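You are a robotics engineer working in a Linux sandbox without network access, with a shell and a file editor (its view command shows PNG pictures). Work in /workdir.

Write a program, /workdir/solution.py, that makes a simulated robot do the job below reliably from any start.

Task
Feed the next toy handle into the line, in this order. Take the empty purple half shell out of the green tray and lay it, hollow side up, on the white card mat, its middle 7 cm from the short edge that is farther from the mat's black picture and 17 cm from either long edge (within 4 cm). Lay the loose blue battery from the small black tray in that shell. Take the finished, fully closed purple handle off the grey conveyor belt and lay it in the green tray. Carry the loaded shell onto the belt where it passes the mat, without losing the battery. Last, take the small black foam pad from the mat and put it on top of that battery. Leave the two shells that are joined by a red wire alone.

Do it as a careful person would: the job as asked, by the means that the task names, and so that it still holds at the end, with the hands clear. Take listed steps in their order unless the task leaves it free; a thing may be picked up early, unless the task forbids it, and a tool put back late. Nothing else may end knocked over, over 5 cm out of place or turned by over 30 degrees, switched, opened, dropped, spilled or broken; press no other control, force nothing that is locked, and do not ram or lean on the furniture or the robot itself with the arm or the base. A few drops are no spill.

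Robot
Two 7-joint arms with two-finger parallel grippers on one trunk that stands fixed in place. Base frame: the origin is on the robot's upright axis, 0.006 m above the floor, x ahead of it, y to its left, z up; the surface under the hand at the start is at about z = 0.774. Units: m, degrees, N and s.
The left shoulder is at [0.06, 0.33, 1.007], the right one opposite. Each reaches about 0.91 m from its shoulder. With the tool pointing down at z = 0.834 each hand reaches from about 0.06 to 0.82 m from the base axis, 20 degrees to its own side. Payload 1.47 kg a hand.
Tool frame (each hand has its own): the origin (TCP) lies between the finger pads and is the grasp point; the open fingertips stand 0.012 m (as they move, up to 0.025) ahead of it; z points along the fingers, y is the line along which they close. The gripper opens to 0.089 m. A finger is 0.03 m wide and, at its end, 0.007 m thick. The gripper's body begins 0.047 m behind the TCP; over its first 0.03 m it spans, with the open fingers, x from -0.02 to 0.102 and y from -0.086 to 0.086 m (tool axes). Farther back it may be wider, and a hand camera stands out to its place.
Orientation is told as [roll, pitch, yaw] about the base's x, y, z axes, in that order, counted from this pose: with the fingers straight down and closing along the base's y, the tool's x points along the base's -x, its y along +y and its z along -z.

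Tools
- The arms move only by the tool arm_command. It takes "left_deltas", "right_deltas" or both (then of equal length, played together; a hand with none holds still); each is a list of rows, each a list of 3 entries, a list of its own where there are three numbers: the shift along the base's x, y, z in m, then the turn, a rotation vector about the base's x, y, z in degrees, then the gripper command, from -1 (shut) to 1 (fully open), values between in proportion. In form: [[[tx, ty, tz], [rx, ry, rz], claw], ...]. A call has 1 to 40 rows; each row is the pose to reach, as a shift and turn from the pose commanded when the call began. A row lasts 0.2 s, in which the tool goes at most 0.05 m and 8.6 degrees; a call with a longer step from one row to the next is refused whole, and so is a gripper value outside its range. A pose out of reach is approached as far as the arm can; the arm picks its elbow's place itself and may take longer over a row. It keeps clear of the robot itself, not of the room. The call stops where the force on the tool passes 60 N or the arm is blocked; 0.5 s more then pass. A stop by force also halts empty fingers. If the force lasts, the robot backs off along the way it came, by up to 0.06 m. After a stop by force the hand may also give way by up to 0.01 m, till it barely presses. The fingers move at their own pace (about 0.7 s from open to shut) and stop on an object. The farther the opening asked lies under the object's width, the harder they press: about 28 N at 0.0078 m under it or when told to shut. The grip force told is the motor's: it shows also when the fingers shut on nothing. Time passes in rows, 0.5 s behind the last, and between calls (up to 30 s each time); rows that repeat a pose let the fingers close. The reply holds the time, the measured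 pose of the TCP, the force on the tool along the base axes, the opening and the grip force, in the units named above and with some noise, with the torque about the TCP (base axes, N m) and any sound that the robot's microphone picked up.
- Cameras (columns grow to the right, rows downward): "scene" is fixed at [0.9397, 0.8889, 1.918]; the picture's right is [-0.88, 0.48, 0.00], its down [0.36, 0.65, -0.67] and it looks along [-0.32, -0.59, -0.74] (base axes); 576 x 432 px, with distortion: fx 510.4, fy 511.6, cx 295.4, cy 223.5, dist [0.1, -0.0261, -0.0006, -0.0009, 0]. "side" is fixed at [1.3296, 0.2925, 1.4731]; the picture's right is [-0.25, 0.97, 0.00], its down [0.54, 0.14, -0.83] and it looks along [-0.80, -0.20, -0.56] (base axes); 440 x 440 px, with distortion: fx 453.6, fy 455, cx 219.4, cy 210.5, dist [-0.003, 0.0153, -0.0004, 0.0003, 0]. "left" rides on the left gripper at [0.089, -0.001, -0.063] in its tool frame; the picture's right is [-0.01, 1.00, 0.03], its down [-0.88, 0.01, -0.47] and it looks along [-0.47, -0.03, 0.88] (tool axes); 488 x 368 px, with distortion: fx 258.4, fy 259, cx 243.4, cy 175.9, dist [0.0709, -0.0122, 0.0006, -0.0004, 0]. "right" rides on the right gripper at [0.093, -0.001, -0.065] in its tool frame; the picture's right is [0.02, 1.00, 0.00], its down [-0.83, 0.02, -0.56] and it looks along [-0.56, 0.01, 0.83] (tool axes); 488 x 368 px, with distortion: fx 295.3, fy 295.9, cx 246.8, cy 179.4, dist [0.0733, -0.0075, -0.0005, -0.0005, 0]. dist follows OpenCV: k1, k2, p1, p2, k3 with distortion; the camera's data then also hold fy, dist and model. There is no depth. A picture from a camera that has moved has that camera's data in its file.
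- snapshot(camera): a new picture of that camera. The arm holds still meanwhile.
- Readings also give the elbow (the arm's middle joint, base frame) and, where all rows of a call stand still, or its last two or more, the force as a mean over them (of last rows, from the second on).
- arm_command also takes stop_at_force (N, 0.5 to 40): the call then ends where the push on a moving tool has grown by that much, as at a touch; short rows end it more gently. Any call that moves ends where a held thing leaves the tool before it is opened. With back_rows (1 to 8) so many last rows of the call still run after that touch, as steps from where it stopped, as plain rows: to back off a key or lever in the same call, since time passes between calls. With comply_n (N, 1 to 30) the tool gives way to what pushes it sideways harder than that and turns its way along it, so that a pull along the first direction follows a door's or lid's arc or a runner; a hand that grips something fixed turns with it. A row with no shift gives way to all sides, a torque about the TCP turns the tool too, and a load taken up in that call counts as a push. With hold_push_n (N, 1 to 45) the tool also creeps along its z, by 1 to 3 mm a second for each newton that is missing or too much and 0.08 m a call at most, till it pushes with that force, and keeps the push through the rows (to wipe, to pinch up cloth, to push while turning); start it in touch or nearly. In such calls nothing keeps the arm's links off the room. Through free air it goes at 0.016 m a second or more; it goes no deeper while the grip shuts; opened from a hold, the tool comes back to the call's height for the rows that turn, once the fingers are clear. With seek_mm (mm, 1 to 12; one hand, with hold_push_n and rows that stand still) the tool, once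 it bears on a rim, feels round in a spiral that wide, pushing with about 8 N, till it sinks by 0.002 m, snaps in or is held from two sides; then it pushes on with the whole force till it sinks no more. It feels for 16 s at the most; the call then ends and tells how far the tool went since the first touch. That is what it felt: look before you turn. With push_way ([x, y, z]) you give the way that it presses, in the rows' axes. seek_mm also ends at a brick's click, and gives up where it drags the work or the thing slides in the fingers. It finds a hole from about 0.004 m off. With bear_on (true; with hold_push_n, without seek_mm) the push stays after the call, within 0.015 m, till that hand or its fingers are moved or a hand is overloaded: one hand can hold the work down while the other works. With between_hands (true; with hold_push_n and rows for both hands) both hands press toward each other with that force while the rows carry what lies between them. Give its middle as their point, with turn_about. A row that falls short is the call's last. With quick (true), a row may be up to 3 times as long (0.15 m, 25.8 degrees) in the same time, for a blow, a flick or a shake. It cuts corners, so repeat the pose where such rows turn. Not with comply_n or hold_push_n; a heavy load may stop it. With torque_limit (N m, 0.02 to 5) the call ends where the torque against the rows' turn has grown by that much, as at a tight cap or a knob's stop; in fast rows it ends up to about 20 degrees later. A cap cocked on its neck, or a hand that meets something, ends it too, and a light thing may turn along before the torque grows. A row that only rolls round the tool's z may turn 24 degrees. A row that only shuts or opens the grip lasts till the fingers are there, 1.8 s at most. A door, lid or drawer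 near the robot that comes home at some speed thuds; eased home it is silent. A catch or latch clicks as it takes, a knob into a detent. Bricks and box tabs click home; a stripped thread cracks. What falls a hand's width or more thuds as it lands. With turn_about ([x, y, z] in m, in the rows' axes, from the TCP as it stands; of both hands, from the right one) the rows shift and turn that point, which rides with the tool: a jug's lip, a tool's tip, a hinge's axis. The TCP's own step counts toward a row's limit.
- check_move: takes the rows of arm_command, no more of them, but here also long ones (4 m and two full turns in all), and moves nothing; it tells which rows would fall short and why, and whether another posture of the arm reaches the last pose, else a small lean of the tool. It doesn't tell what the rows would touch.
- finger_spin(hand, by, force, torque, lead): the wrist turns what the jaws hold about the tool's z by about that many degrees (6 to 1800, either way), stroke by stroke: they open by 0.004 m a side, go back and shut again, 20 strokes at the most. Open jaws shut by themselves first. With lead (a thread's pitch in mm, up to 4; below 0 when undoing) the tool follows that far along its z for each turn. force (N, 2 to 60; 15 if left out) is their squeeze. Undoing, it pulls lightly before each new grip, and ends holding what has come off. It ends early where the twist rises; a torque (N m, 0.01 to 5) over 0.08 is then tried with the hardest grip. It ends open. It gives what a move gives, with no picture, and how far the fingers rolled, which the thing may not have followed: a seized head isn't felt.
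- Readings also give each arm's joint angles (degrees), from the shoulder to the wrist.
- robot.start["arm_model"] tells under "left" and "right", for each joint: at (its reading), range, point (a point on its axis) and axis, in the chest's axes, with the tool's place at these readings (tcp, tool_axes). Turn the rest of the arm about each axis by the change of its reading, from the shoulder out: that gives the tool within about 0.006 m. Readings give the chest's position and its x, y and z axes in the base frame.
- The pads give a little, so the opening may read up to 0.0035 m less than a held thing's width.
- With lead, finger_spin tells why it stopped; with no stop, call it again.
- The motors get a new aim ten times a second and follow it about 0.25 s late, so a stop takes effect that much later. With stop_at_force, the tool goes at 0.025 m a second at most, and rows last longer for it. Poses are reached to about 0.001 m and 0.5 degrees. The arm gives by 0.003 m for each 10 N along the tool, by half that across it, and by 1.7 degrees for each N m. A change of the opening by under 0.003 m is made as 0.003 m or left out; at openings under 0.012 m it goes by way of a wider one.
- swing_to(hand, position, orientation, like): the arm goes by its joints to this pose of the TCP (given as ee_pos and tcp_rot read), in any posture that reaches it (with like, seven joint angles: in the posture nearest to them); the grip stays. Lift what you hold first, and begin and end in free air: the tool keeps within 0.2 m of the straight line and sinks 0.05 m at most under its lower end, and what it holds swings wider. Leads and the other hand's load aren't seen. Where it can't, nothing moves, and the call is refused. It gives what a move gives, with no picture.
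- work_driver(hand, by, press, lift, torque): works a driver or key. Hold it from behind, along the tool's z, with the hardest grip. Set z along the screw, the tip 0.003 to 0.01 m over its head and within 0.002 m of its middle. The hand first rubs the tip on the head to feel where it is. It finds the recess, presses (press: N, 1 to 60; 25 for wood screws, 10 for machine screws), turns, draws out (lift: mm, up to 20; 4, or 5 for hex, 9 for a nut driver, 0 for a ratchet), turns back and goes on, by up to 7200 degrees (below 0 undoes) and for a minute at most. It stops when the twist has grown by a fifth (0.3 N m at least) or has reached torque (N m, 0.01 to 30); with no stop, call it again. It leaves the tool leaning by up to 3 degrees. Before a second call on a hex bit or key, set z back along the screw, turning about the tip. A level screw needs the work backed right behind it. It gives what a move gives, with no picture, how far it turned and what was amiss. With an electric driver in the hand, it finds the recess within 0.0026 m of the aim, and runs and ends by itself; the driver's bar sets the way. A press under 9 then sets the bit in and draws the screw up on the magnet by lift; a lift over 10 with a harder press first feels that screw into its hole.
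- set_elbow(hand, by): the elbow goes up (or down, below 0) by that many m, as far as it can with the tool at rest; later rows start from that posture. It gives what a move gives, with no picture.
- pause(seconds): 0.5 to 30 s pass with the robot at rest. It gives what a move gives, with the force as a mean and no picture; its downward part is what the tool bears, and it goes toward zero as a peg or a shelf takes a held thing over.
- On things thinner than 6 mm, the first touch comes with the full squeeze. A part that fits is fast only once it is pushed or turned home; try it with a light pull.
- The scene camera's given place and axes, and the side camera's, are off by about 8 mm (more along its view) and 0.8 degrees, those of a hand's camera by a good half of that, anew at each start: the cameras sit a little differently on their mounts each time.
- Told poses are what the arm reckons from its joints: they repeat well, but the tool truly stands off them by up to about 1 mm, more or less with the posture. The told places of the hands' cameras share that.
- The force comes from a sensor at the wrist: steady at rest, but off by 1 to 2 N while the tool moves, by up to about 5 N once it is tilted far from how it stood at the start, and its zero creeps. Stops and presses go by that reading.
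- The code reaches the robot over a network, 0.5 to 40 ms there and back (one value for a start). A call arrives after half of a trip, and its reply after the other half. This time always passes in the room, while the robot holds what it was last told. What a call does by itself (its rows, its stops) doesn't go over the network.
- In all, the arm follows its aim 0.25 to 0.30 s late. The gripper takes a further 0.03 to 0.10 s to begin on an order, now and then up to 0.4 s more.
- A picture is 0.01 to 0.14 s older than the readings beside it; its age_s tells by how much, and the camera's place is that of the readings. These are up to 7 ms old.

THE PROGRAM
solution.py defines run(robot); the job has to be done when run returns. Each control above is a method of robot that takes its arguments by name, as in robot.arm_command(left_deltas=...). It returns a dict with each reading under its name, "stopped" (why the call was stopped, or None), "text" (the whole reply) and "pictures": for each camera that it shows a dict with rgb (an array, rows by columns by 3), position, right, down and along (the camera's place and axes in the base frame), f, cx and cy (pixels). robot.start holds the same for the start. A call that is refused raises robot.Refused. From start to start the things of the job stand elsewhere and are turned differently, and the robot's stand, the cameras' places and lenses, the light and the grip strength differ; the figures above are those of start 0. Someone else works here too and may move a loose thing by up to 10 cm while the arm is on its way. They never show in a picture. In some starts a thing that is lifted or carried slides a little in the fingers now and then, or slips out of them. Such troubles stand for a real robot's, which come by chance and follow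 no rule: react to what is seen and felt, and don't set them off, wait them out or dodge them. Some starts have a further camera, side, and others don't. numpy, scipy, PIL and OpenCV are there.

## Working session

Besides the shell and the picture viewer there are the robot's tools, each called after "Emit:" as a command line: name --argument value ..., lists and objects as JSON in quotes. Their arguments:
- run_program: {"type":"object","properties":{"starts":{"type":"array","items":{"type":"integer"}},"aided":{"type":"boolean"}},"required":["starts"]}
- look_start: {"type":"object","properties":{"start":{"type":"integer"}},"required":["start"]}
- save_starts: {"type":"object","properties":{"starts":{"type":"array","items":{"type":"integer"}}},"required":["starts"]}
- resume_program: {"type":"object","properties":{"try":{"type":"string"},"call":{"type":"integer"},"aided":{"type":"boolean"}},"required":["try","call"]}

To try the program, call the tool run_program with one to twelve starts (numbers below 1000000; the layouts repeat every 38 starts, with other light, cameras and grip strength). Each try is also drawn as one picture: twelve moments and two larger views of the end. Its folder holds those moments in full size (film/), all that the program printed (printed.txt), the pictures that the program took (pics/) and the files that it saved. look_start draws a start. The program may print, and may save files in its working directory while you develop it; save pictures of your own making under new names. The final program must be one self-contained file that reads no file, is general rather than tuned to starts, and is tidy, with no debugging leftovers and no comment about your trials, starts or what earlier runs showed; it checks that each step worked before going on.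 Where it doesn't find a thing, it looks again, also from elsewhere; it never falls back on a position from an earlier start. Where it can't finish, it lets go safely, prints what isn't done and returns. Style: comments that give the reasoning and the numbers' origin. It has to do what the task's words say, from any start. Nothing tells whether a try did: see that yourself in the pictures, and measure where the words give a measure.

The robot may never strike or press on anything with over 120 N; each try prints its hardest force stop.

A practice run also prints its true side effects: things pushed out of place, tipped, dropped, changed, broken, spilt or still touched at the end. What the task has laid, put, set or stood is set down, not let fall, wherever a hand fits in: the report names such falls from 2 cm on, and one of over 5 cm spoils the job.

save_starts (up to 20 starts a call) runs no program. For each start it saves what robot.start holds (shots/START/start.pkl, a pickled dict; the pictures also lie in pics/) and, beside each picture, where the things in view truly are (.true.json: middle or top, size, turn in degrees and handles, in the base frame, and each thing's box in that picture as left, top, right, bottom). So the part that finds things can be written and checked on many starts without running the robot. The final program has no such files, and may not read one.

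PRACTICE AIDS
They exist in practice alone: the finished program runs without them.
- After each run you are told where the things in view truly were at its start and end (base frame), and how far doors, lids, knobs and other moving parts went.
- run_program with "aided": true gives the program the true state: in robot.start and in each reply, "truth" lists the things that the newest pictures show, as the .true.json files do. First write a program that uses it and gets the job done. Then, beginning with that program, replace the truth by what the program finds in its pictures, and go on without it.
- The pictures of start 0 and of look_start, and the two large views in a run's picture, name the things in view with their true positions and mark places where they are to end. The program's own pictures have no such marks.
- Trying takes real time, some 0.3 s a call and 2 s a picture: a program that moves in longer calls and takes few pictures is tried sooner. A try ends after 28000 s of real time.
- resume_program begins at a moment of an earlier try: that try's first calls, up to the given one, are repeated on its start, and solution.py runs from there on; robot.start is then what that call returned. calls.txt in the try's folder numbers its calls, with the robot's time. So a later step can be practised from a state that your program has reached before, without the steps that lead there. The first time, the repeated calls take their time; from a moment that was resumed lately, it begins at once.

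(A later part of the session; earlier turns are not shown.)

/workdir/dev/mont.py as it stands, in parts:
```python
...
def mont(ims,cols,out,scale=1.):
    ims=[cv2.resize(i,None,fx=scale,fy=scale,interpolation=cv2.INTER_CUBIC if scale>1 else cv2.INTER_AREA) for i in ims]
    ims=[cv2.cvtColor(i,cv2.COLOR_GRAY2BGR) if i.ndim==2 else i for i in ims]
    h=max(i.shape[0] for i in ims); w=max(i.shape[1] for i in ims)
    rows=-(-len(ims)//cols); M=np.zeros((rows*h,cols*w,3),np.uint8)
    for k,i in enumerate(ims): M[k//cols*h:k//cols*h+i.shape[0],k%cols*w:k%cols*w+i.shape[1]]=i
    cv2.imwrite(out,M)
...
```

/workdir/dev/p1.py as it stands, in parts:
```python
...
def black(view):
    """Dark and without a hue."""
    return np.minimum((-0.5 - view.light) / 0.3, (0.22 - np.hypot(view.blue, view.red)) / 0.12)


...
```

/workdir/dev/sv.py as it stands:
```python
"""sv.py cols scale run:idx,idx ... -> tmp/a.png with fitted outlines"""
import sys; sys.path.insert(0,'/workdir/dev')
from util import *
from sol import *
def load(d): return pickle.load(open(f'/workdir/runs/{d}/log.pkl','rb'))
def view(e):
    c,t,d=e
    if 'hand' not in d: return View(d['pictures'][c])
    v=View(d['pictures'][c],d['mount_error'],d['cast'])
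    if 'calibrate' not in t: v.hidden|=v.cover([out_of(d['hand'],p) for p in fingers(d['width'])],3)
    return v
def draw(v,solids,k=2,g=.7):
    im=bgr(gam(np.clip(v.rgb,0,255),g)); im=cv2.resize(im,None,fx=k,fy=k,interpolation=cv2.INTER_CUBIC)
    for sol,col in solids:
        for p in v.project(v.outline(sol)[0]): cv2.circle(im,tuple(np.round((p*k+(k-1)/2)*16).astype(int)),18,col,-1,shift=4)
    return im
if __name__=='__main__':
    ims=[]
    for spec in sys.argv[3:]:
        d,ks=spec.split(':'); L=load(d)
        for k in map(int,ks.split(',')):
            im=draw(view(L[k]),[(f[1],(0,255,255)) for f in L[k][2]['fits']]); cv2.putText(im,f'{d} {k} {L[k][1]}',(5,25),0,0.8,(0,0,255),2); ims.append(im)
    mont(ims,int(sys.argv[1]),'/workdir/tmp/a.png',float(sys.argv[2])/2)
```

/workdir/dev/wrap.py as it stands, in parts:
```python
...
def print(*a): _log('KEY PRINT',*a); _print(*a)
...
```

Emit:
run_program --starts '[3812,3813,3814,3815,3816,3817,3818,3819]'

```text
start 3812: the program ran to its end; ended at 293 s after 210 calls; force stops 0; side effects: none; picture: runs/029_start3812/film.png
truly, at the start (base frame, m): spare back shell middle [0.411, -0.355, 0.797], turned 87.0 degrees; card mat top [0.384, 0.241, 0.789], turned -89.0 degrees; spare battery middle [0.384, -0.059, 0.797], turned 85.0 degrees; finished handle number eleven middle [0.73, 0.081, 0.804], turned -78.0 degrees; shell tray top [0.429, -0.297, 0.789], turned 87.0 degrees; conveyor belt top [0.709, 0.193, 0.787], turned -90.0 degrees; foam pad middle [0.428, 0.334, 0.795]; toy handle number one power button middle [0.41, 0.168, 0.812], slid to -0.0 (shut 0.0, open 0.001); toy handle number one mode button middle [0.395, 0.167, 0.811], slid to -0.0 (shut 0.0, open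 0.001); wire tool rest middle [0.421, -0.155, 0.814], turned -88.0 degrees; toy handle number one plus button middle [0.382, 0.166, 0.811], slid to -0.0 (shut 0.0, open 0.001); toy handle number one minus button middle [0.369, 0.165, 0.81], slid to -0.0 (shut 0.0, open 0.001); front shell middle [0.388, 0.167, 0.801], turned -86.0 degrees; battery middle [0.403, 0.212, 0.8], turned -82.0 degrees; toy handle number one middle [0.391, 0.211, 0.797], turned -82.0 degrees; battery lead middle [0.365, 0.188, 0.799]
truly, at the end (base frame, m): spare back shell middle [0.388, 0.052, 0.797], turned 91.0 degrees; card mat top [0.384, 0.241, 0.789], turned -89.0 degrees; spare battery middle [0.385, -0.052, 0.797], turned 86.0 degrees; finished handle number eleven middle [0.73, 0.081, 0.804], turned -78.0 degrees; shell tray top [0.429, -0.297, 0.789], turned 87.0 degrees; conveyor belt top [0.709, 0.193, 0.787], turned -90.0 degrees; foam pad middle [0.428, 0.334, 0.795]; main switch middle [0.404, -0.655, 0.86], turned to 45.0 degrees (shut -45.0, open 45.0); direction switch middle [0.405, -0.605, 0.86], turned to -30.0 degrees (shut -30.0, open 30.0); speed dial middle [0.405, -0.555, 0.86], turned to 0.0 degrees (shut -90.0, open 90.0); emergency stop knob middle [0.455, -0.65, 0.871], slid to 0.0 (shut 0.0, open 0.008); crumpled wad of tape middle [0.257, 0.514, 0.84], turned -18.0 degrees; round parts dish middle [0.393, 0.756, 0.846], turned -90.0 degrees; foam tray middle [0.396, 0.633, 0.813], turned -87.0 degrees; stop button middle [0.405, -0.5, 0.855], slid to -0.0 (shut 0.0, open 0.004); reset button middle [0.456, -0.535, 0.855], slid to -0.0 (shut 0.0, open 0.004)
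truly, parts that move: toy handle number one power button slides from 0 (shut) to 1 (open) mm: -0 at the start, -0 to -0 on the way, -0 at the end; toy handle number one mode button slides from 0 (shut) to 1 (open) mm: -0 at the start, -0 to -0 on the way, -0 at the end; toy handle number one plus button slides from 0 (shut) to 1 (open) mm: -0 at the start, -0 to -0 on the way, -0 at the end; toy handle number one minus button slides from 0 (shut) to 1 (open) mm: -0 at the start, -0 to -0 on the way, -0 at the end; start button slides from 0 (shut) to 4 (open) mm: -0 at the start, -0 to -0 on the way, -0 at the end; stop button slides from 0 (shut) to 4 (open) mm: -0 at the start, -0 to -0 on the way, -0 at the end; main switch turns from -45 (shut) to 45 (open) degrees: 45 at the start, 45 to 45 on the way, 45 at the end; direction switch turns from -30 (shut) to 30 (open) degrees: -30 at the start, -30 to -30 on the way, -30 at the end
Trying again: the shell isn't where it was seen
Trying again: the fingers didn't close on the battery
Trying again: the fingers didn't close on the battery
Trying again: the fingers didn't close on the battery
Trying again: the fingers didn't close on the battery
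Trying again: the fingers didn't close on the battery
Trying again: the fingers didn't close on the battery
Trying again: the fingers didn't close on the battery
Trying again: the fingers didn't close on the battery
Trying again: the fingers didn't close on the battery
Not done: lay the battery in the shell; lay the finished handle in the green tray; carry the loaded shell onto the belt; put the foam pad on the battery

start 3813: the program ran to its end; ended at 300 s after 187 calls; force stops 0; side effects: none; picture: runs/029_start3813/film.png
truly, at the start (base frame, m): spare back shell middle [0.289, -0.279, 0.791], turned -82.0 degrees; card mat top [0.4, 0.229, 0.783], turned -91.0 degrees; spare battery middle [0.372, -0.077, 0.791], turned -75.0 degrees; finished handle number eleven middle [0.725, 0.063, 0.798], turned -45.0 degrees; shell tray top [0.283, -0.339, 0.783], turned -82.0 degrees; conveyor belt top [0.722, 0.166, 0.781], turned -93.0 degrees; foam pad middle [0.448, 0.319, 0.789]; toy handle number one power button middle [0.423, 0.155, 0.806], slid to -0.0 (shut 0.0, open 0.001); toy handle number one mode button middle [0.407, 0.154, 0.805], slid to -0.0 (shut 0.0, open 0.001); toy handle number one plus button middle [0.394, 0.154, 0.805], slid to -0.0 (shut 0.0, open 0.001); toy handle number one minus button middle [0.381, 0.153, 0.804], slid to -0.0 (shut 0.0, open 0.001); front shell middle [0.4, 0.154, 0.795], turned -88.0 degrees; battery middle [0.417, 0.199, 0.794], turned -84.0 degrees; battery lead middle [0.378, 0.176, 0.793]; toy handle number one middle [0.405, 0.198, 0.791], turned -84.0 degrees; wire tool rest middle [0.428, -0.178, 0.808], turned -89.0 degrees
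truly, at the end (base frame, m): spare back shell middle [0.721, 0.222, 0.788], turned 179.0 degrees; card mat top [0.4, 0.229, 0.783], turned -91.0 degrees; spare battery middle [0.72, 0.212, 0.79], turned 179.0 degrees; finished handle number eleven middle [0.279, -0.341, 0.801], turned 127.0 degrees; shell tray top [0.283, -0.339, 0.783], turned -82.0 degrees; conveyor belt top [0.722, 0.166, 0.781], turned -93.0 degrees; foam pad middle [0.723, 0.207, 0.803]; main switch middle [0.38, -0.667, 0.854], turned to 45.0 degrees (shut -45.0, open 45.0); direction switch middle [0.383, -0.617, 0.854], turned to -30.0 degrees (shut -30.0, open 30.0); speed dial middle [0.385, -0.568, 0.854], turned to 0.0 degrees (shut -90.0, open 90.0); emergency stop knob middle [0.431, -0.665, 0.865], slid to 0.0 (shut 0.0, open 0.008); crumpled wad of tape middle [0.285, 0.507, 0.834], turned -21.0 degrees; stop button middle [0.388, -0.513, 0.849], slid to -0.0 (shut 0.0, open 0.004); reset button middle [0.437, -0.55, 0.849], slid to -0.0 (shut 0.0, open 0.004); round parts dish middle [0.431, 0.742, 0.84], turned -93.0 degrees; start button middle [0.39, -0.473, 0.849], slid to -0.0 (shut 0.0, open 0.004)
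truly, parts that move: toy handle number one power button slides from 0 (shut) to 1 (open) mm: -0 at the start, -0 to -0 on the way, -0 at the end; toy handle number one mode button slides from 0 (shut) to 1 (open) mm: -0 at the start, -0 to -0 on the way, -0 at the end; toy handle number one plus button slides from 0 (shut) to 1 (open) mm: -0 at the start, -0 to -0 on the way, -0 at the end; toy handle number one minus button slides from 0 (shut) to 1 (open) mm: -0 at the start, -0 to -0 on the way, -0 at the end; start button slides from 0 (shut) to 4 (open) mm: -0 at the start, -0 to -0 on the way, -0 at the end; stop button slides from 0 (shut) to 4 (open) mm: -0 at the start, -0 to -0 on the way, -0 at the end; reset button slides from 0 (shut) to 4 (open) mm: -0 at the start, -0 to -0 on the way, -0 at the end; main switch turns from -45 (shut) to 45 (open) degrees: 45 at the start, 45 to 45 on the way, 45 at the end
All steps are done.

start 3814: the program ran to its end; ended at 277 s after 185 calls; force stops 0; side effects: none; picture: runs/029_start3814/film.png
truly, at the start (base frame, m): spare back shell middle [0.449, -0.33, 0.794], turned 102.0 degrees; card mat top [0.366, 0.272, 0.786], turned -83.0 degrees; spare battery middle [0.393, -0.035, 0.793], turned 94.0 degrees; finished handle number eleven middle [0.722, 0.161, 0.8], turned -67.0 degrees; shell tray top [0.451, -0.269, 0.786], turned 102.0 degrees; conveyor belt top [0.694, 0.253, 0.783], turned -85.0 degrees; foam pad middle [0.401, 0.368, 0.791]; start button middle [0.45, -0.425, 0.852], slid to -0.0 (shut 0.0, open 0.004); shell tray middle [0.451, -0.269, 0.807], turned 102.0 degrees; stop button middle [0.453, -0.464, 0.852], slid to -0.0 (shut 0.0, open 0.004); wire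 tool rest middle [0.436, -0.119, 0.811], turned -80.0 degrees; toy handle number one plus button middle [0.37, 0.197, 0.808], slid to -0.0 (shut 0.0, open 0.001); toy handle number one mode button middle [0.383, 0.199, 0.808], slid to -0.0 (shut 0.0, open 0.001); toy handle number one minus button middle [0.357, 0.194, 0.807], slid to -0.0 (shut 0.0, open 0.001); toy handle number one power button middle [0.398, 0.201, 0.809], slid to -0.0 (shut 0.0, open 0.001); front shell middle [0.376, 0.198, 0.797], turned -80.0 degrees
truly, at the end (base frame, m): spare back shell middle [0.689, 0.258, 0.791], turned 7.0 degrees; card mat top [0.366, 0.272, 0.786], turned -83.0 degrees; spare battery middle [0.687, 0.272, 0.793], turned 7.0 degrees; finished handle number eleven middle [0.452, -0.27, 0.803], turned -92.0 degrees; shell tray top [0.45, -0.268, 0.786], turned 102.0 degrees; conveyor belt top [0.694, 0.253, 0.783], turned -85.0 degrees; foam pad middle [0.686, 0.271, 0.805]; crumpled wad of tape middle [0.215, 0.532, 0.837], turned -13.0 degrees; round parts dish middle [0.328, 0.784, 0.843], turned -85.0 degrees; foam tray middle [0.342, 0.663, 0.81], turned -82.0 degrees; main switch middle [0.466, -0.619, 0.857], turned to 45.0 degrees (shut -45.0, open 45.0); direction switch middle [0.462, -0.569, 0.857], turned to -30.0 degrees (shut -30.0, open 30.0); speed dial middle [0.458, -0.519, 0.857], turned to 0.0 degrees (shut -90.0, open 90.0); emergency stop knob middle [0.517, -0.61, 0.868], slid to 0.0 (shut 0.0, open 0.008); flat strip of tape middle [0.218, 0.504, 0.786], turned -100.0 degrees; stop button middle [0.453, -0.464, 0.852], slid to -0.0 (shut 0.0, open 0.004)
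truly, parts that move: start button slides from 0 (shut) to 4 (open) mm: -0 at the start, -0 to -0 on the way, -0 at the end; stop button slides from 0 (shut) to 4 (open) mm: -0 at the start, -0 to -0 on the way, -0 at the end; toy handle number one plus button slides from 0 (shut) to 1 (open) mm: -0 at the start, -0 to -0 on the way, -0 at the end; toy handle number one mode button slides from 0 (shut) to 1 (open) mm: -0 at the start, -0 to -0 on the way, -0 at the end; toy handle number one minus button slides from 0 (shut) to 1 (open) mm: -0 at the start, -0 to -0 on the way, -0 at the end; toy handle number one power button slides from 0 (shut) to 1 (open) mm: -0 at the start, -0 to -0 on the way, -0 at the end; reset button slides from 0 (shut) to 4 (open) mm: -0 at the start, -0 to -0 on the way, -0 at the end; speed dial turns from -90 (shut) to 90 (open) degrees: 0 at the start, 0 to 0 on the way, 0 at the end
All steps are done.

start 3815: the program ran to its end; ended at 274 s after 202 calls; force stops 0; side effects: none; picture: runs/029_start3815/film.png
truly, at the start (base frame, m): spare back shell middle [0.467, -0.269, 0.788], turned -87.0 degrees; card mat top [0.467, 0.219, 0.78], turned -82.0 degrees; spare battery middle [0.506, -0.078, 0.787], turned 121.0 degrees; finished handle number eleven middle [0.826, 0.122, 0.794], turned -71.0 degrees; shell tray top [0.456, -0.328, 0.78], turned -87.0 degrees; conveyor belt top [0.795, 0.21, 0.777], turned -84.0 degrees; foam pad middle [0.5, 0.317, 0.786]; toy handle number one minus button middle [0.46, 0.142, 0.801], slid to -0.0 (shut 0.0, open 0.001); toy handle number one plus button middle [0.473, 0.144, 0.802], slid to -0.0 (shut 0.0, open 0.001); toy handle number one mode button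 middle [0.486, 0.147, 0.802], slid to -0.0 (shut 0.0, open 0.001); toy handle number one power button middle [0.501, 0.15, 0.803], slid to -0.0 (shut 0.0, open 0.001); battery lead middle [0.454, 0.164, 0.79]; front shell middle [0.479, 0.146, 0.791], turned -79.0 degrees; battery middle [0.489, 0.193, 0.791], turned -75.0 degrees; toy handle number one middle [0.477, 0.19, 0.787], turned -75.0 degrees; wire tool rest middle [0.559, -0.178, 0.805], turned -88.0 degrees
truly, at the end (base frame, m): spare back shell middle [0.496, 0.031, 0.787], turned -81.0 degrees; card mat top [0.467, 0.219, 0.78], turned -82.0 degrees; spare battery middle [0.509, -0.076, 0.787], turned 121.0 degrees; finished handle number eleven middle [0.826, 0.122, 0.794], turned -71.0 degrees; shell tray top [0.456, -0.328, 0.78], turned -87.0 degrees; conveyor belt top [0.795, 0.21, 0.777], turned -84.0 degrees; foam pad middle [0.5, 0.317, 0.786]; round parts dish middle [0.415, 0.731, 0.837], turned -84.0 degrees; crumpled wad of tape middle [0.308, 0.475, 0.831], turned -12.0 degrees; foam tray middle [0.432, 0.61, 0.804], turned -81.0 degrees; flat strip of tape middle [0.313, 0.447, 0.78], turned -99.0 degrees; foam tray middle [0.393, 0.858, 0.804], turned -81.0 degrees; front shell middle [0.389, 0.91, 0.817], turned -78.0 degrees; direction switch middle [0.587, -0.618, 0.851], turned to -30.0 degrees (shut -30.0, open 30.0); speed dial middle [0.581, -0.569, 0.851], turned to 0.0 degrees (shut -90.0, open 90.0); main switch middle [0.592, -0.668, 0.851], turned to 45.0 degrees (shut -45.0, open 45.0)
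truly, parts that move: toy handle number one minus button slides from 0 (shut) to 1 (open) mm: -0 at the start, -0 to -0 on the way, -0 at the end; toy handle number one plus button slides from 0 (shut) to 1 (open) mm: -0 at the start, -0 to -0 on the way, -0 at the end; toy handle number one mode button slides from 0 (shut) to 1 (open) mm: -0 at the start, -0 to -0 on the way, -0 at the end; toy handle number one power button slides from 0 (shut) to 1 (open) mm: -0 at the start, -0 to -0 on the way, -0 at the end; start button slides from 0 (shut) to 4 (open) mm: -0 at the start, -0 to -0 on the way, -0 at the end; direction switch turns from -30 (shut) to 30 (open) degrees: -30 at the start, -30 to -30 on the way, -30 at the end; speed dial turns from -90 (shut) to 90 (open) degrees: 0 at the start, 0 to 0 on the way, 0 at the end; main switch turns from -45 (shut) to 45 (open) degrees: 45 at the start, 45 to 45 on the way, 45 at the end
Trying again: the fingers didn't close on the battery
Trying again: the fingers didn't close on the battery
Trying again: the fingers didn't close on the battery
Trying again: the fingers didn't close on the battery
Trying again: the fingers didn't close on the battery
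Trying again: the fingers didn't close on the battery
Trying again: the fingers didn't close on the battery
Trying again: the fingers didn't close on the battery
Trying again: the fingers didn't close on the battery
Not done: lay the battery in the shell; lay the finished handle in the green tray; carry the loaded shell onto the belt; put the foam pad on the battery

start 3816: the program ran to its end; ended at 300 s after 195 calls; force stops 0; side effects: none; picture: runs/029_start3816/film.png
truly, at the start (base frame, m): spare back shell middle [0.349, -0.279, 0.791], turned -78.0 degrees; card mat top [0.404, 0.238, 0.784], turned -87.0 degrees; spare battery middle [0.395, -0.069, 0.791], turned 108.0 degrees; finished handle number eleven middle [0.743, 0.111, 0.798], turned -45.0 degrees; shell tray top [0.347, -0.339, 0.784], turned -78.0 degrees; conveyor belt top [0.731, 0.201, 0.781], turned -88.0 degrees; foam pad middle [0.445, 0.332, 0.789]; start button middle [0.45, -0.462, 0.85], slid to -0.0 (shut 0.0, open 0.004); toy handle number one power button middle [0.433, 0.166, 0.806], slid to -0.0 (shut 0.0, open 0.001); toy handle number one mode button middle [0.418, 0.164, 0.806], slid to -0.0 (shut 0.0, open 0.001); toy handle number one plus button middle [0.405, 0.163, 0.805], slid to -0.0 (shut 0.0, open 0.001); toy handle number one minus button middle [0.391, 0.161, 0.805], slid to -0.0 (shut 0.0, open 0.001); stop button middle [0.451, -0.502, 0.85], slid to -0.0 (shut 0.0, open 0.004); front shell middle [0.411, 0.164, 0.795], turned -84.0 degrees; reset button middle [0.503, -0.535, 0.85], slid to -0.0 (shut 0.0, open 0.004); battery middle [0.424, 0.21, 0.795], turned -80.0 degrees
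truly, at the end (base frame, m): spare back shell middle [0.724, 0.207, 0.788], turned 3.0 degrees; card mat top [0.404, 0.238, 0.784], turned -87.0 degrees; spare battery middle [0.724, 0.221, 0.79], turned -177.0 degrees; finished handle number eleven middle [0.352, -0.346, 0.801], turned -107.0 degrees; shell tray top [0.349, -0.345, 0.784], turned -79.0 degrees; conveyor belt top [0.731, 0.201, 0.781], turned -88.0 degrees; foam pad middle [0.719, 0.221, 0.803]; crumpled wad of tape middle [0.268, 0.506, 0.835], turned -16.0 degrees; round parts dish middle [0.395, 0.752, 0.84], turned -88.0 degrees; main switch middle [0.456, -0.657, 0.855], turned to 45.0 degrees (shut -45.0, open 45.0); direction switch middle [0.454, -0.607, 0.855], turned to -30.0 degrees (shut -30.0, open 30.0); speed dial middle [0.453, -0.557, 0.855], turned to 0.0 degrees (shut -90.0, open 90.0); foam tray middle [0.402, 0.63, 0.807], turned -85.0 degrees; stop button middle [0.451, -0.502, 0.85], slid to -0.0 (shut 0.0, open 0.004); flat strip of tape middle [0.27, 0.478, 0.784], turned -103.0 degrees; reset button middle [0.503, -0.535, 0.85], slid to -0.0 (shut 0.0, open 0.004)
truly, parts that move: start button slides from 0 (shut) to 4 (open) mm: -0 at the start, -0 to -0 on the way, -0 at the end; toy handle number one power button slides from 0 (shut) to 1 (open) mm: -0 at the start, -0 to -0 on the way, -0 at the end; toy handle number one mode button slides from 0 (shut) to 1 (open) mm: -0 at the start, -0 to -0 on the way, -0 at the end; toy handle number one plus button slides from 0 (shut) to 1 (open) mm: -0 at the start, -0 to -0 on the way, -0 at the end; toy handle number one minus button slides from 0 (shut) to 1 (open) mm: -0 at the start, -0 to -0 on the way, -0 at the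 end; stop button slides from 0 (shut) to 4 (open) mm: -0 at the start, -0 to -0 on the way, -0 at the end; reset button slides from 0 (shut) to 4 (open) mm: -0 at the start, -0 to -0 on the way, -0 at the end; speed dial turns from -90 (shut) to 90 (open) degrees: 0 at the start, 0 to 0 on the way, 0 at the end
All steps are done.

start 3817: the program ran to its end; ended at 275 s after 182 calls; force stops 0; side effects: none; picture: runs/029_start3817/film.png
truly, at the start (base frame, m): spare back shell middle [0.357, -0.384, 0.78], turned 89.0 degrees; card mat top [0.401, 0.212, 0.772], turned -91.0 degrees; spare battery middle [0.382, -0.093, 0.78], turned -91.0 degrees; finished handle number eleven middle [0.744, 0.065, 0.787], turned -48.0 degrees; shell tray top [0.373, -0.326, 0.773], turned 89.0 degrees; conveyor belt top [0.723, 0.151, 0.77], turned -93.0 degrees; foam pad middle [0.448, 0.303, 0.778]; wire tool rest middle [0.422, -0.186, 0.798], turned -91.0 degrees; shell tray middle [0.373, -0.326, 0.793], turned 89.0 degrees; toy handle number one plus button middle [0.395, 0.137, 0.794], slid to -0.0 (shut 0.0, open 0.001); toy handle number one minus button middle [0.382, 0.137, 0.794], slid to -0.0 (shut 0.0, open 0.001); toy handle number one mode button middle [0.409, 0.138, 0.795], slid to -0.0 (shut 0.0, open 0.001); toy handle number one power button middle [0.424, 0.138, 0.795], slid to -0.0 (shut 0.0, open 0.001); small parts tray middle [0.41, -0.108, 0.78], turned -90.0 degrees; front shell middle [0.402, 0.137, 0.784], turned -88.0 degrees; start button middle [0.394, -0.489, 0.838], slid to -0.0 (shut 0.0, open 0.004)
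truly, at the end (base frame, m): spare back shell middle [0.721, 0.206, 0.777], turned -1.0 degrees; card mat top [0.401, 0.212, 0.772], turned -91.0 degrees; spare battery middle [0.721, 0.219, 0.779], turned 179.0 degrees; finished handle number eleven middle [0.375, -0.326, 0.79], turned -91.0 degrees; shell tray top [0.373, -0.326, 0.773], turned 89.0 degrees; conveyor belt top [0.723, 0.151, 0.77], turned -93.0 degrees; foam pad middle [0.719, 0.219, 0.792]; direction switch middle [0.387, -0.634, 0.844], turned to -30.0 degrees (shut -30.0, open 30.0); main switch middle [0.385, -0.684, 0.844], turned to 45.0 degrees (shut -45.0, open 45.0); speed dial middle [0.39, -0.584, 0.844], turned to 0.0 degrees (shut -90.0, open 90.0); stop button middle [0.392, -0.529, 0.838], slid to -0.0 (shut 0.0, open 0.004); crumpled wad of tape middle [0.285, 0.49, 0.824], turned -21.0 degrees; round parts dish middle [0.43, 0.725, 0.829], turned -93.0 degrees; reset button middle [0.442, -0.567, 0.838], slid to -0.0 (shut 0.0, open 0.004); start button middle [0.394, -0.489, 0.838], slid to -0.0 (shut 0.0, open 0.004); foam tray middle [0.428, 0.603, 0.796], turned -90.0 degrees
truly, parts that move: toy handle number one plus button slides from 0 (shut) to 1 (open) mm: -0 at the start, -0 to -0 on the way, -0 at the end; toy handle number one minus button slides from 0 (shut) to 1 (open) mm: -0 at the start, -0 to -0 on the way, -0 at the end; toy handle number one mode button slides from 0 (shut) to 1 (open) mm: -0 at the start, -0 to -0 on the way, -0 at the end; toy handle number one power button slides from 0 (shut) to 1 (open) mm: -0 at the start, -0 to -0 on the way, -0 at the end; start button slides from 0 (shut) to 4 (open) mm: -0 at the start, -0 to -0 on the way, -0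 at the end; stop button slides from 0 (shut) to 4 (open) mm: -0 at the start, -0 to -0 on the way, -0 at the end; direction switch turns from -30 (shut) to 30 (open) degrees: -30 at the start, -30 to -30 on the way, -30 at the end; speed dial turns from -90 (shut) to 90 (open) degrees: 0 at the start, 0 to 0 on the way, 0 at the end
All steps are done.

start 3818: the program ran to its end; ended at 310 s after 189 calls; force stops 0; side effects: none; picture: runs/029_start3818/film.png
truly, at the start (base frame, m): spare back shell middle [0.466, -0.283, 0.783], turned 89.0 degrees; card mat top [0.378, 0.309, 0.775], turned -84.0 degrees; spare battery middle [0.396, -0.005, 0.782], turned -83.0 degrees; finished handle number eleven middle [0.727, 0.193, 0.789], turned -51.0 degrees; shell tray top [0.482, -0.224, 0.775], turned 89.0 degrees; conveyor belt top [0.706, 0.286, 0.772], turned -86.0 degrees; foam pad middle [0.415, 0.405, 0.78]; shell tray middle [0.482, -0.224, 0.796], turned 89.0 degrees; start button middle [0.456, -0.388, 0.841], slid to -0.0 (shut 0.0, open 0.004); stop button middle [0.458, -0.428, 0.841], slid to -0.0 (shut 0.0, open 0.004); reset button middle [0.512, -0.459, 0.841], slid to -0.0 (shut 0.0, open 0.004); wire tool rest middle [0.447, -0.084, 0.8], turned -84.0 degrees; speed dial middle [0.462, -0.483, 0.846], turned to 0.0 degrees (shut -90.0, open 90.0); toy handle number one power button middle [0.41, 0.238, 0.798], slid to -0.0 (shut 0.0, open 0.001); toy handle number one mode button middle [0.395, 0.236, 0.797], slid to -0.0 (shut 0.0, open 0.001); toy handle number one plus button middle [0.382, 0.234, 0.797], slid to -0.0 (shut 0.0, open 0.001)
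truly, at the end (base frame, m): spare back shell middle [0.702, 0.296, 0.78], turned 6.0 degrees; card mat top [0.378, 0.309, 0.775], turned -84.0 degrees; spare battery middle [0.701, 0.307, 0.782], turned 6.0 degrees; finished handle number eleven middle [0.471, -0.225, 0.792], turned -91.0 degrees; shell tray top [0.482, -0.224, 0.775], turned 89.0 degrees; conveyor belt top [0.706, 0.286, 0.772], turned -86.0 degrees; foam pad middle [0.697, 0.308, 0.794]; crumpled wad of tape middle [0.229, 0.57, 0.826], turned -14.0 degrees; foam tray middle [0.358, 0.7, 0.799], turned -83.0 degrees; main switch middle [0.47, -0.583, 0.846], turned to 45.0 degrees (shut -45.0, open 45.0); round parts dish middle [0.345, 0.822, 0.832], turned -86.0 degrees; flat strip of tape middle [0.233, 0.542, 0.775], turned -101.0 degrees; direction switch middle [0.466, -0.533, 0.846], turned to -30.0 degrees (shut -30.0, open 30.0); emergency stop knob middle [0.52, -0.574, 0.857], slid to 0.0 (shut 0.0, open 0.008); speed dial middle [0.462, -0.483, 0.846], turned to 0.0 degrees (shut -90.0, open 90.0); stop button middle [0.458, -0.428, 0.841], slid to -0.0 (shut 0.0, open 0.004)
truly, parts that move: start button slides from 0 (shut) to 4 (open) mm: -0 at the start, -0 to -0 on the way, -0 at the end; stop button slides from 0 (shut) to 4 (open) mm: -0 at the start, -0 to -0 on the way, -0 at the end; reset button slides from 0 (shut) to 4 (open) mm: -0 at the start, -0 to -0 on the way, -0 at the end; speed dial turns from -90 (shut) to 90 (open) degrees: 0 at the start, 0 to 0 on the way, 0 at the end; toy handle number one power button slides from 0 (shut) to 1 (open) mm: -0 at the start, -0 to -0 on the way, -0 at the end; toy handle number one mode button slides from 0 (shut) to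 1 (open) mm: -0 at the start, -0 to -0 on the way, -0 at the end; toy handle number one plus button slides from 0 (shut) to 1 (open) mm: -0 at the start, -0 to -0 on the way, -0 at the end; toy handle number one minus button slides from 0 (shut) to 1 (open) mm: -0 at the start, -0 to -0 on the way, -0 at the end
All steps are done.

start 3819: the program ran to its end; ended at 300 s after 185 calls; force stops 0; side effects: none; picture: runs/029_start3819/film.png
truly, at the start (base frame, m): spare back shell middle [0.364, -0.333, 0.785], turned 92.0 degrees; card mat top [0.494, 0.296, 0.777], turned -93.0 degrees; spare battery middle [0.466, -0.02, 0.785], turned 87.0 degrees; finished handle number eleven middle [0.842, 0.12, 0.792], turned -63.0 degrees; shell tray top [0.376, -0.274, 0.777], turned 92.0 degrees; conveyor belt top [0.814, 0.221, 0.775], turned -95.0 degrees; foam pad middle [0.545, 0.384, 0.783]; shell tray middle [0.376, -0.274, 0.798], turned 92.0 degrees; start button middle [0.458, -0.405, 0.843], slid to -0.0 (shut 0.0, open 0.004); wire tool rest middle [0.503, -0.106, 0.802], turned -85.0 degrees; stop button middle [0.455, -0.445, 0.843], slid to -0.0 (shut 0.0, open 0.004); crumpled wad of tape middle [0.363, 0.05, 0.779], turned -133.0 degrees; crumpled wad of tape middle [0.327, 0.057, 0.778], turned -20.0 degrees; toy handle number one minus button middle [0.472, 0.221, 0.798], slid to -0.0 (shut 0.0, open 0.001); toy handle number one plus button middle [0.485, 0.221, 0.799], slid to -0.0 (shut 0.0, open 0.001); toy handle number one mode button middle [0.498, 0.221, 0.799], slid to -0.0 (shut 0.0, open 0.001)
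truly, at the end (base frame, m): spare back shell middle [0.782, 0.229, 0.782], turned -93.0 degrees; card mat top [0.494, 0.296, 0.777], turned -93.0 degrees; spare battery middle [0.794, 0.229, 0.784], turned 87.0 degrees; finished handle number eleven middle [0.379, -0.275, 0.795], turned -88.0 degrees; shell tray top [0.376, -0.274, 0.777], turned 92.0 degrees; conveyor belt top [0.814, 0.221, 0.775], turned -95.0 degrees; foam pad middle [0.796, 0.228, 0.796]; crumpled wad of tape middle [0.389, 0.578, 0.828], turned -23.0 degrees; main switch middle [0.441, -0.599, 0.848], turned to 45.0 degrees (shut -45.0, open 45.0); direction switch middle [0.446, -0.549, 0.848], turned to -30.0 degrees (shut -30.0, open 30.0); emergency stop knob middle [0.492, -0.599, 0.859], slid to 0.0 (shut 0.0, open 0.008); speed dial middle [0.45, -0.5, 0.848], turned to 0.0 degrees (shut -90.0, open 90.0); flat strip of tape middle [0.388, 0.549, 0.778], turned -110.0 degrees; stop button middle [0.455, -0.445, 0.843], slid to -0.0 (shut 0.0, open 0.004); reset button middle [0.503, -0.484, 0.843], slid to -0.0 (shut 0.0, open 0.004); foam tray middle [0.537, 0.685, 0.801], turned -92.0 degrees
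truly, parts that move: start button slides from 0 (shut) to 4 (open) mm: -0 at the start, -0 to -0 on the way, -0 at the end; stop button slides from 0 (shut) to 4 (open) mm: -0 at the start, -0 to -0 on the way, -0 at the end; toy handle number one minus button slides from 0 (shut) to 1 (open) mm: -0 at the start, -0 to -0 on the way, -0 at the end; toy handle number one plus button slides from 0 (shut) to 1 (open) mm: -0 at the start, -0 to -0 on the way, -0 at the end; toy handle number one mode button slides from 0 (shut) to 1 (open) mm: -0 at the start, -0 to -0 on the way, -0 at the end; toy handle number one power button slides from 0 (shut) to 1 (open) mm: -0 at the start, -0 to -0 on the way, -0 at the end; speed dial turns from -90 (shut) to 90 (open) degrees: 0 at the start, 0 to 0 on the way, 0 at the end; reset button slides from 0 (shut) to 4 (open) mm: -0 at the start, -0 to -0 on the way, -0 at the end
All steps are done.
```

```bash
cd /workdir && for r in 029_start3812 029_start3815; do n=$(grep -n 'STEP shell_to_mat' runs/$r/log.txt | cut -d: -f1); echo == $r; dev/lg $r $((n+3)),$((n+46)) 110 | grep -v search; done
```

```text
== 029_start3812
 r 119.6 n 5 [.3708 -.0759 .9186] [-5 0 0] w .0889 .0 F [.0 -.1 -.2] 
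snap 18 right battery_to_shell/find/look
 fit battery q .99 [ .3837 -.0593 .7962] [174.8 -. .1]
 fit black tray q .38 [ .4348 -.0869 .8051] [91.8 -. .2]
 fit black tray q .40 [ .4354 -.0854 .8037] [93.2 3. 4.4]
 r 120.7 n 2 [.383 -.059 .8989] [-5 0 0] w .0889 .1 F [.0 -.1 -.2] 
 r 121.6 n 2 [.3831 -.0591 .8618] [-5 0 0] w .0889 .1 F [.2 .1 .0] 
snap 19 right battery_to_shell/bring/take/hover
 fit battery q .97 [ .3839 -.0592 .7962] [174.8 -.1 . ]
 r 123.3 n 2 [.3831 -.0592 .8618] [-5 0 0] w .0205 .1 F [.1 .0 -.2] 
 r 124.2 n 2 [.383 -.0589 .8575] [-5 0 0] w .0205 .0 F [.0 .0 -.3] 
 r 126.4 n 10 [.384 -.0589 .8296] [-5 0 0] w .0205 .0 F [-.1 -.2 .3] T TOUCH
 r 127.4 n 2 [.384 -.0586 .8322] [-5 0 0] w .0205 .1 F [.1 .3 -.1] 
 r 128.7 n 2 [.3831 -.0588 .832] [-5 0 0] w .0 22.7 F [.1 -.1 .0] 
 r 129.9 n 2 [.3831 -.0588 .8319] [-5 0 0] w .0209 .2 F [.1 .0 -.2] 
KEY PRINT Trying again: the fingers didn't close on the battery
 r 131.5 n 5 [.3834 -.0592 .8994] [-5 0 0] w .0209 .0 F [.0 .1 -.2] 
 r 134.8 n 14 [.4066 .0721 .9756] [91 0 0] w .0209 .1 F [.1 .0 -.2] 
 r 136.2 n 2 [.4071 .0711 .976] [91 0 0] w .0889 .1 F [.2 .0 -.2] 
snap 20 right battery_to_shell/battery_in_shell/find/look
 fit shell q .87 [.3883 .0521 .806 ] [-178.6 -2.5 . ]
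 fit battery q .00 [.3989 .0524 .7996] [-178.6 -2.5 . ]
 LIES battery_in_shell False
 r 139.7 n 14 [.3766 -.0765 .9189] [-6 0 0] w .0889 .0 F [-.1 .2 -.1] 
snap 21 right battery_to_shell/find/look
 fit battery q .97 [ .3837 -.0589 .7962] [174.8 -. .1]
 fit black tray q .26 [ .4434 -.0869 .8052] [91.5 . -. ]
 fit black tray q .26 [ .4427 -.0853 .8015] [90.6 1.1 -2.6]
 r 141.0 n 3 [.3828 -.059 .8619] [-5 0 0] w .0889 .1 F [.1 -.2 -.2] 
snap 22 right battery_to_shell/bring/take/hover
 fit battery q .97 [ .3837 -.0591 .7963] [174.8 -.1 . ]
 r 142.4 n 2 [.3828 -.0591 .8619] [-5 0 0] w .0205 .0 F [.0 .1 .0] 
 r 143.4 n 2 [.3826 -.0589 .8578] [-5 0 0] w .0205 .0 F [.1 .0 -.2] 
 r 145.6 n 10 [.3829 -.0593 .8292] [-5 0 0] w .0205 .0 F [-.2 .3 -.1] T TOUCH
 r 146.6 n 2 [.3832 -.059 .8312] [-5 0 0] w .0205 .0 F [.2 .1 .0] 
 r 147.7 n 2 [.3832 -.0591 .8312] [-5 0 0] w .0 22.6 F [.1 .0 -.2] 
 r 148.9 n 2 [.3832 -.059 .8312] [-5 0 0] w .0209 .2 F [-.1 .3 -.2] 
== 029_start3815
 r 115.9 n 5 [.507 -.0741 .9133] [30 0 0] w .0887 .0 F [-.2 -.1 .1] 
snap 16 right battery_to_shell/find/look
 fit battery q .97 [ .5053 -.0778 .787 ] [30.9 . -.1]
 fit black tray q .20 [ .5477 -.096 .796 ] [35.6 -. -. ]
 fit black tray q .16 [ .5481 -.0956 .7993] [37.6 -1. -.7]
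 r 117.2 n 3 [.5048 -.0781 .8525] [31 0 0] w .0887 .0 F [-.1 .1 .0] 
snap 17 right battery_to_shell/bring/take/hover
 fit battery q .97 [ .5055 -.0777 .787 ] [30.8 .1 -.3]
 r 118.8 n 2 [.5047 -.0781 .8524] [31 0 0] w .0203 .1 F [.0 -.1 .2] 
 r 119.8 n 2 [.505 -.0781 .8482] [31 0 0] w .0203 .1 F [.4 -.2 .3] 
 r 121.9 n 10 [.5053 -.078 .8214] [31 0 0] w .0203 .0 F [.4 .1 1.0] T TOUCH
 r 122.8 n 2 [.5051 -.0779 .8237] [31 0 0] w .0203 .1 F [.1 -.1 .3] 
 r 124.2 n 2 [.5051 -.0778 .8237] [31 0 0] w .0 22.7 F [.2 .0 .3] 
 r 125.6 n 2 [.5051 -.0778 .8237] [31 0 0] w .0209 .0 F [.1 .0 .3] 
KEY PRINT Trying again: the fingers didn't close on the battery
 r 127.2 n 5 [.5048 -.0782 .8905] [31 0 0] w .0209 .0 F [.3 .0 -.2] 
 r 129.7 n 10 [.486 .0622 .9707] [99 0 0] w .0209 .1 F [.3 -.2 .1] 
 r 131.3 n 2 [.4859 .0622 .9707] [99 0 0] w .0887 .0 F [.3 -.1 .1] 
snap 18 right battery_to_shell/battery_in_shell/find/look
 fit shell q .94 [.4951 .0311 .7967] [ 8.9 -2.5 -.1]
 fit battery q .00 [.5049 .0326 .7912] [ 8.9 -2.5 -.1]
 LIES battery_in_shell False
 r 133.9 n 10 [.508 -.072 .9139] [31 0 0] w .0887 .1 F [.1 .1 .3] 
snap 19 right battery_to_shell/find/look
 fit battery q .98 [ .5062 -.0774 .787 ] [30.9 . -.1]
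 fit black tray q .17 [ .5479 -.096 .796 ] [35.4 . . ]
 fit black tray q .16 [ .5478 -.0962 .7959] [35.7 -.3 .2]
 r 135.2 n 3 [.5062 -.0772 .853] [31 0 0] w .0887 .0 F [.0 .0 .1] 
snap 20 right battery_to_shell/bring/take/hover
 fit battery q .96 [ .5061 -.0773 .7871] [30.8 .1 -.2]
 r 136.8 n 2 [.5063 -.0773 .8528] [31 0 0] w .0209 .0 F [.0 .3 -.1] 
 r 137.8 n 2 [.5063 -.0777 .8487] [31 0 0] w .0203 .0 F [.1 .0 .1] 
 r 139.9 n 10 [.5067 -.0773 .8215] [31 0 0] w .0203 .0 F [.2 .1 .6] T TOUCH
 r 140.9 n 2 [.5063 -.0771 .8236] [31 0 0] w .0203 .0 F [.3 .1 .0] 
 r 142.1 n 2 [.5063 -.0771 .8236] [31 0 0] w .0 23.0 F [.3 -.1 -.3] 
 r 143.2 n 2 [.5063 -.0771 .8236] [31 0 0] w .0209 .0 F [.4 -.1 .0] 
KEY PRINT Trying again: the fingers didn't close on the battery
```

```bash
cd /workdir && grep -h 'search black' runs/029_start381[25]/log.txt | head -3; cat > tmp/d1.py <<'EOF'
import sys,glob; sys.path.insert(0,'/workdir/dev')
from sv import *
ims=[]
for d,k in (('029_start3812',18),('029_start3815',16),('029_start3817',18)):
    L=load(d); k=[i for i,e in enumerate(L) if e[1]=='battery_to_shell/find/look'][0]; e=L[k]; v=view(e); print(d,e[2]['cast'])
    ims.append(draw(v,[(f[1],(0,255,255)) for f in e[2]['fits']]))
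    ims.append(cv2.resize(cv2.cvtColor((np.clip(black(v),-1,1)*127+128).astype(np.uint8),cv2.COLOR_GRAY2BGR),None,fx=2,fy=2))
    ims.append(cv2.resize(np.clip(np.dstack([v.blue*300+128,v.light*60+200,v.red*300+128]),0,255).astype(np.uint8),None,fx=2,fy=2))
mont(ims,3,'/workdir/tmp/a.png',.55)
EOF
python3 tmp/d1.py; for d in runs/02[049]_* runs/01[78]_*; do echo -n "$(grep -m1 -A1 'search black' $d/log.txt | awk '/search/{printf "%s/", $4} /fit/{printf "%s", $5}') "; done
```

```text
    search black tray 0.45 [ 0.435 -0.085] 0.23 [ 0.441 -0.027] 0.19 [ 0.377 -0.098]
    search black tray 0.43 [ 0.441 -0.084] 0.20 [ 0.435 -0.027] 0.20 [ 0.384 -0.059]
    search black tray 0.43 [ 0.442 -0.084] 0.22 [ 0.378 -0.09 ] 0.21 [ 0.435 -0.026]
029_start3812 [1.0067 0.9697 1.0235]
029_start3815 [1.0559 0.9843 0.9598]
029_start3817 [1.0568 0.9857 0.9575]
0.60/0.91 0.66/0.93 0.61/0.91 0.48/0.90 0.54/0.90 0.48/0.88 0.58/0.88 0.46/0.86 0.58/0.93 0.55/0.90 0.42/0.87 0.63/0.89 0.60/0.94 0.41/0.87 0.42/0.91 0.69/0.93 0.61/0.85 0.74/0.91 0.45/0.38 0.68/0.93 0.48/0.80 0.44/0.20 0.50/0.95 0.62/0.92 0.38/0.88 0.58/0.92 0.58/0.85 0.40/0.89 0.53/0.90 0.59/0.88 0.67/0.92 0.71/0.91 0.60/0.89 0.53/0.91 0.66/0.77 0.77/0.92 0.62/0.85 0.70/0.92 0.60/0.90 0.56/0.90 0.51/0.94 0.60/0.90 
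```

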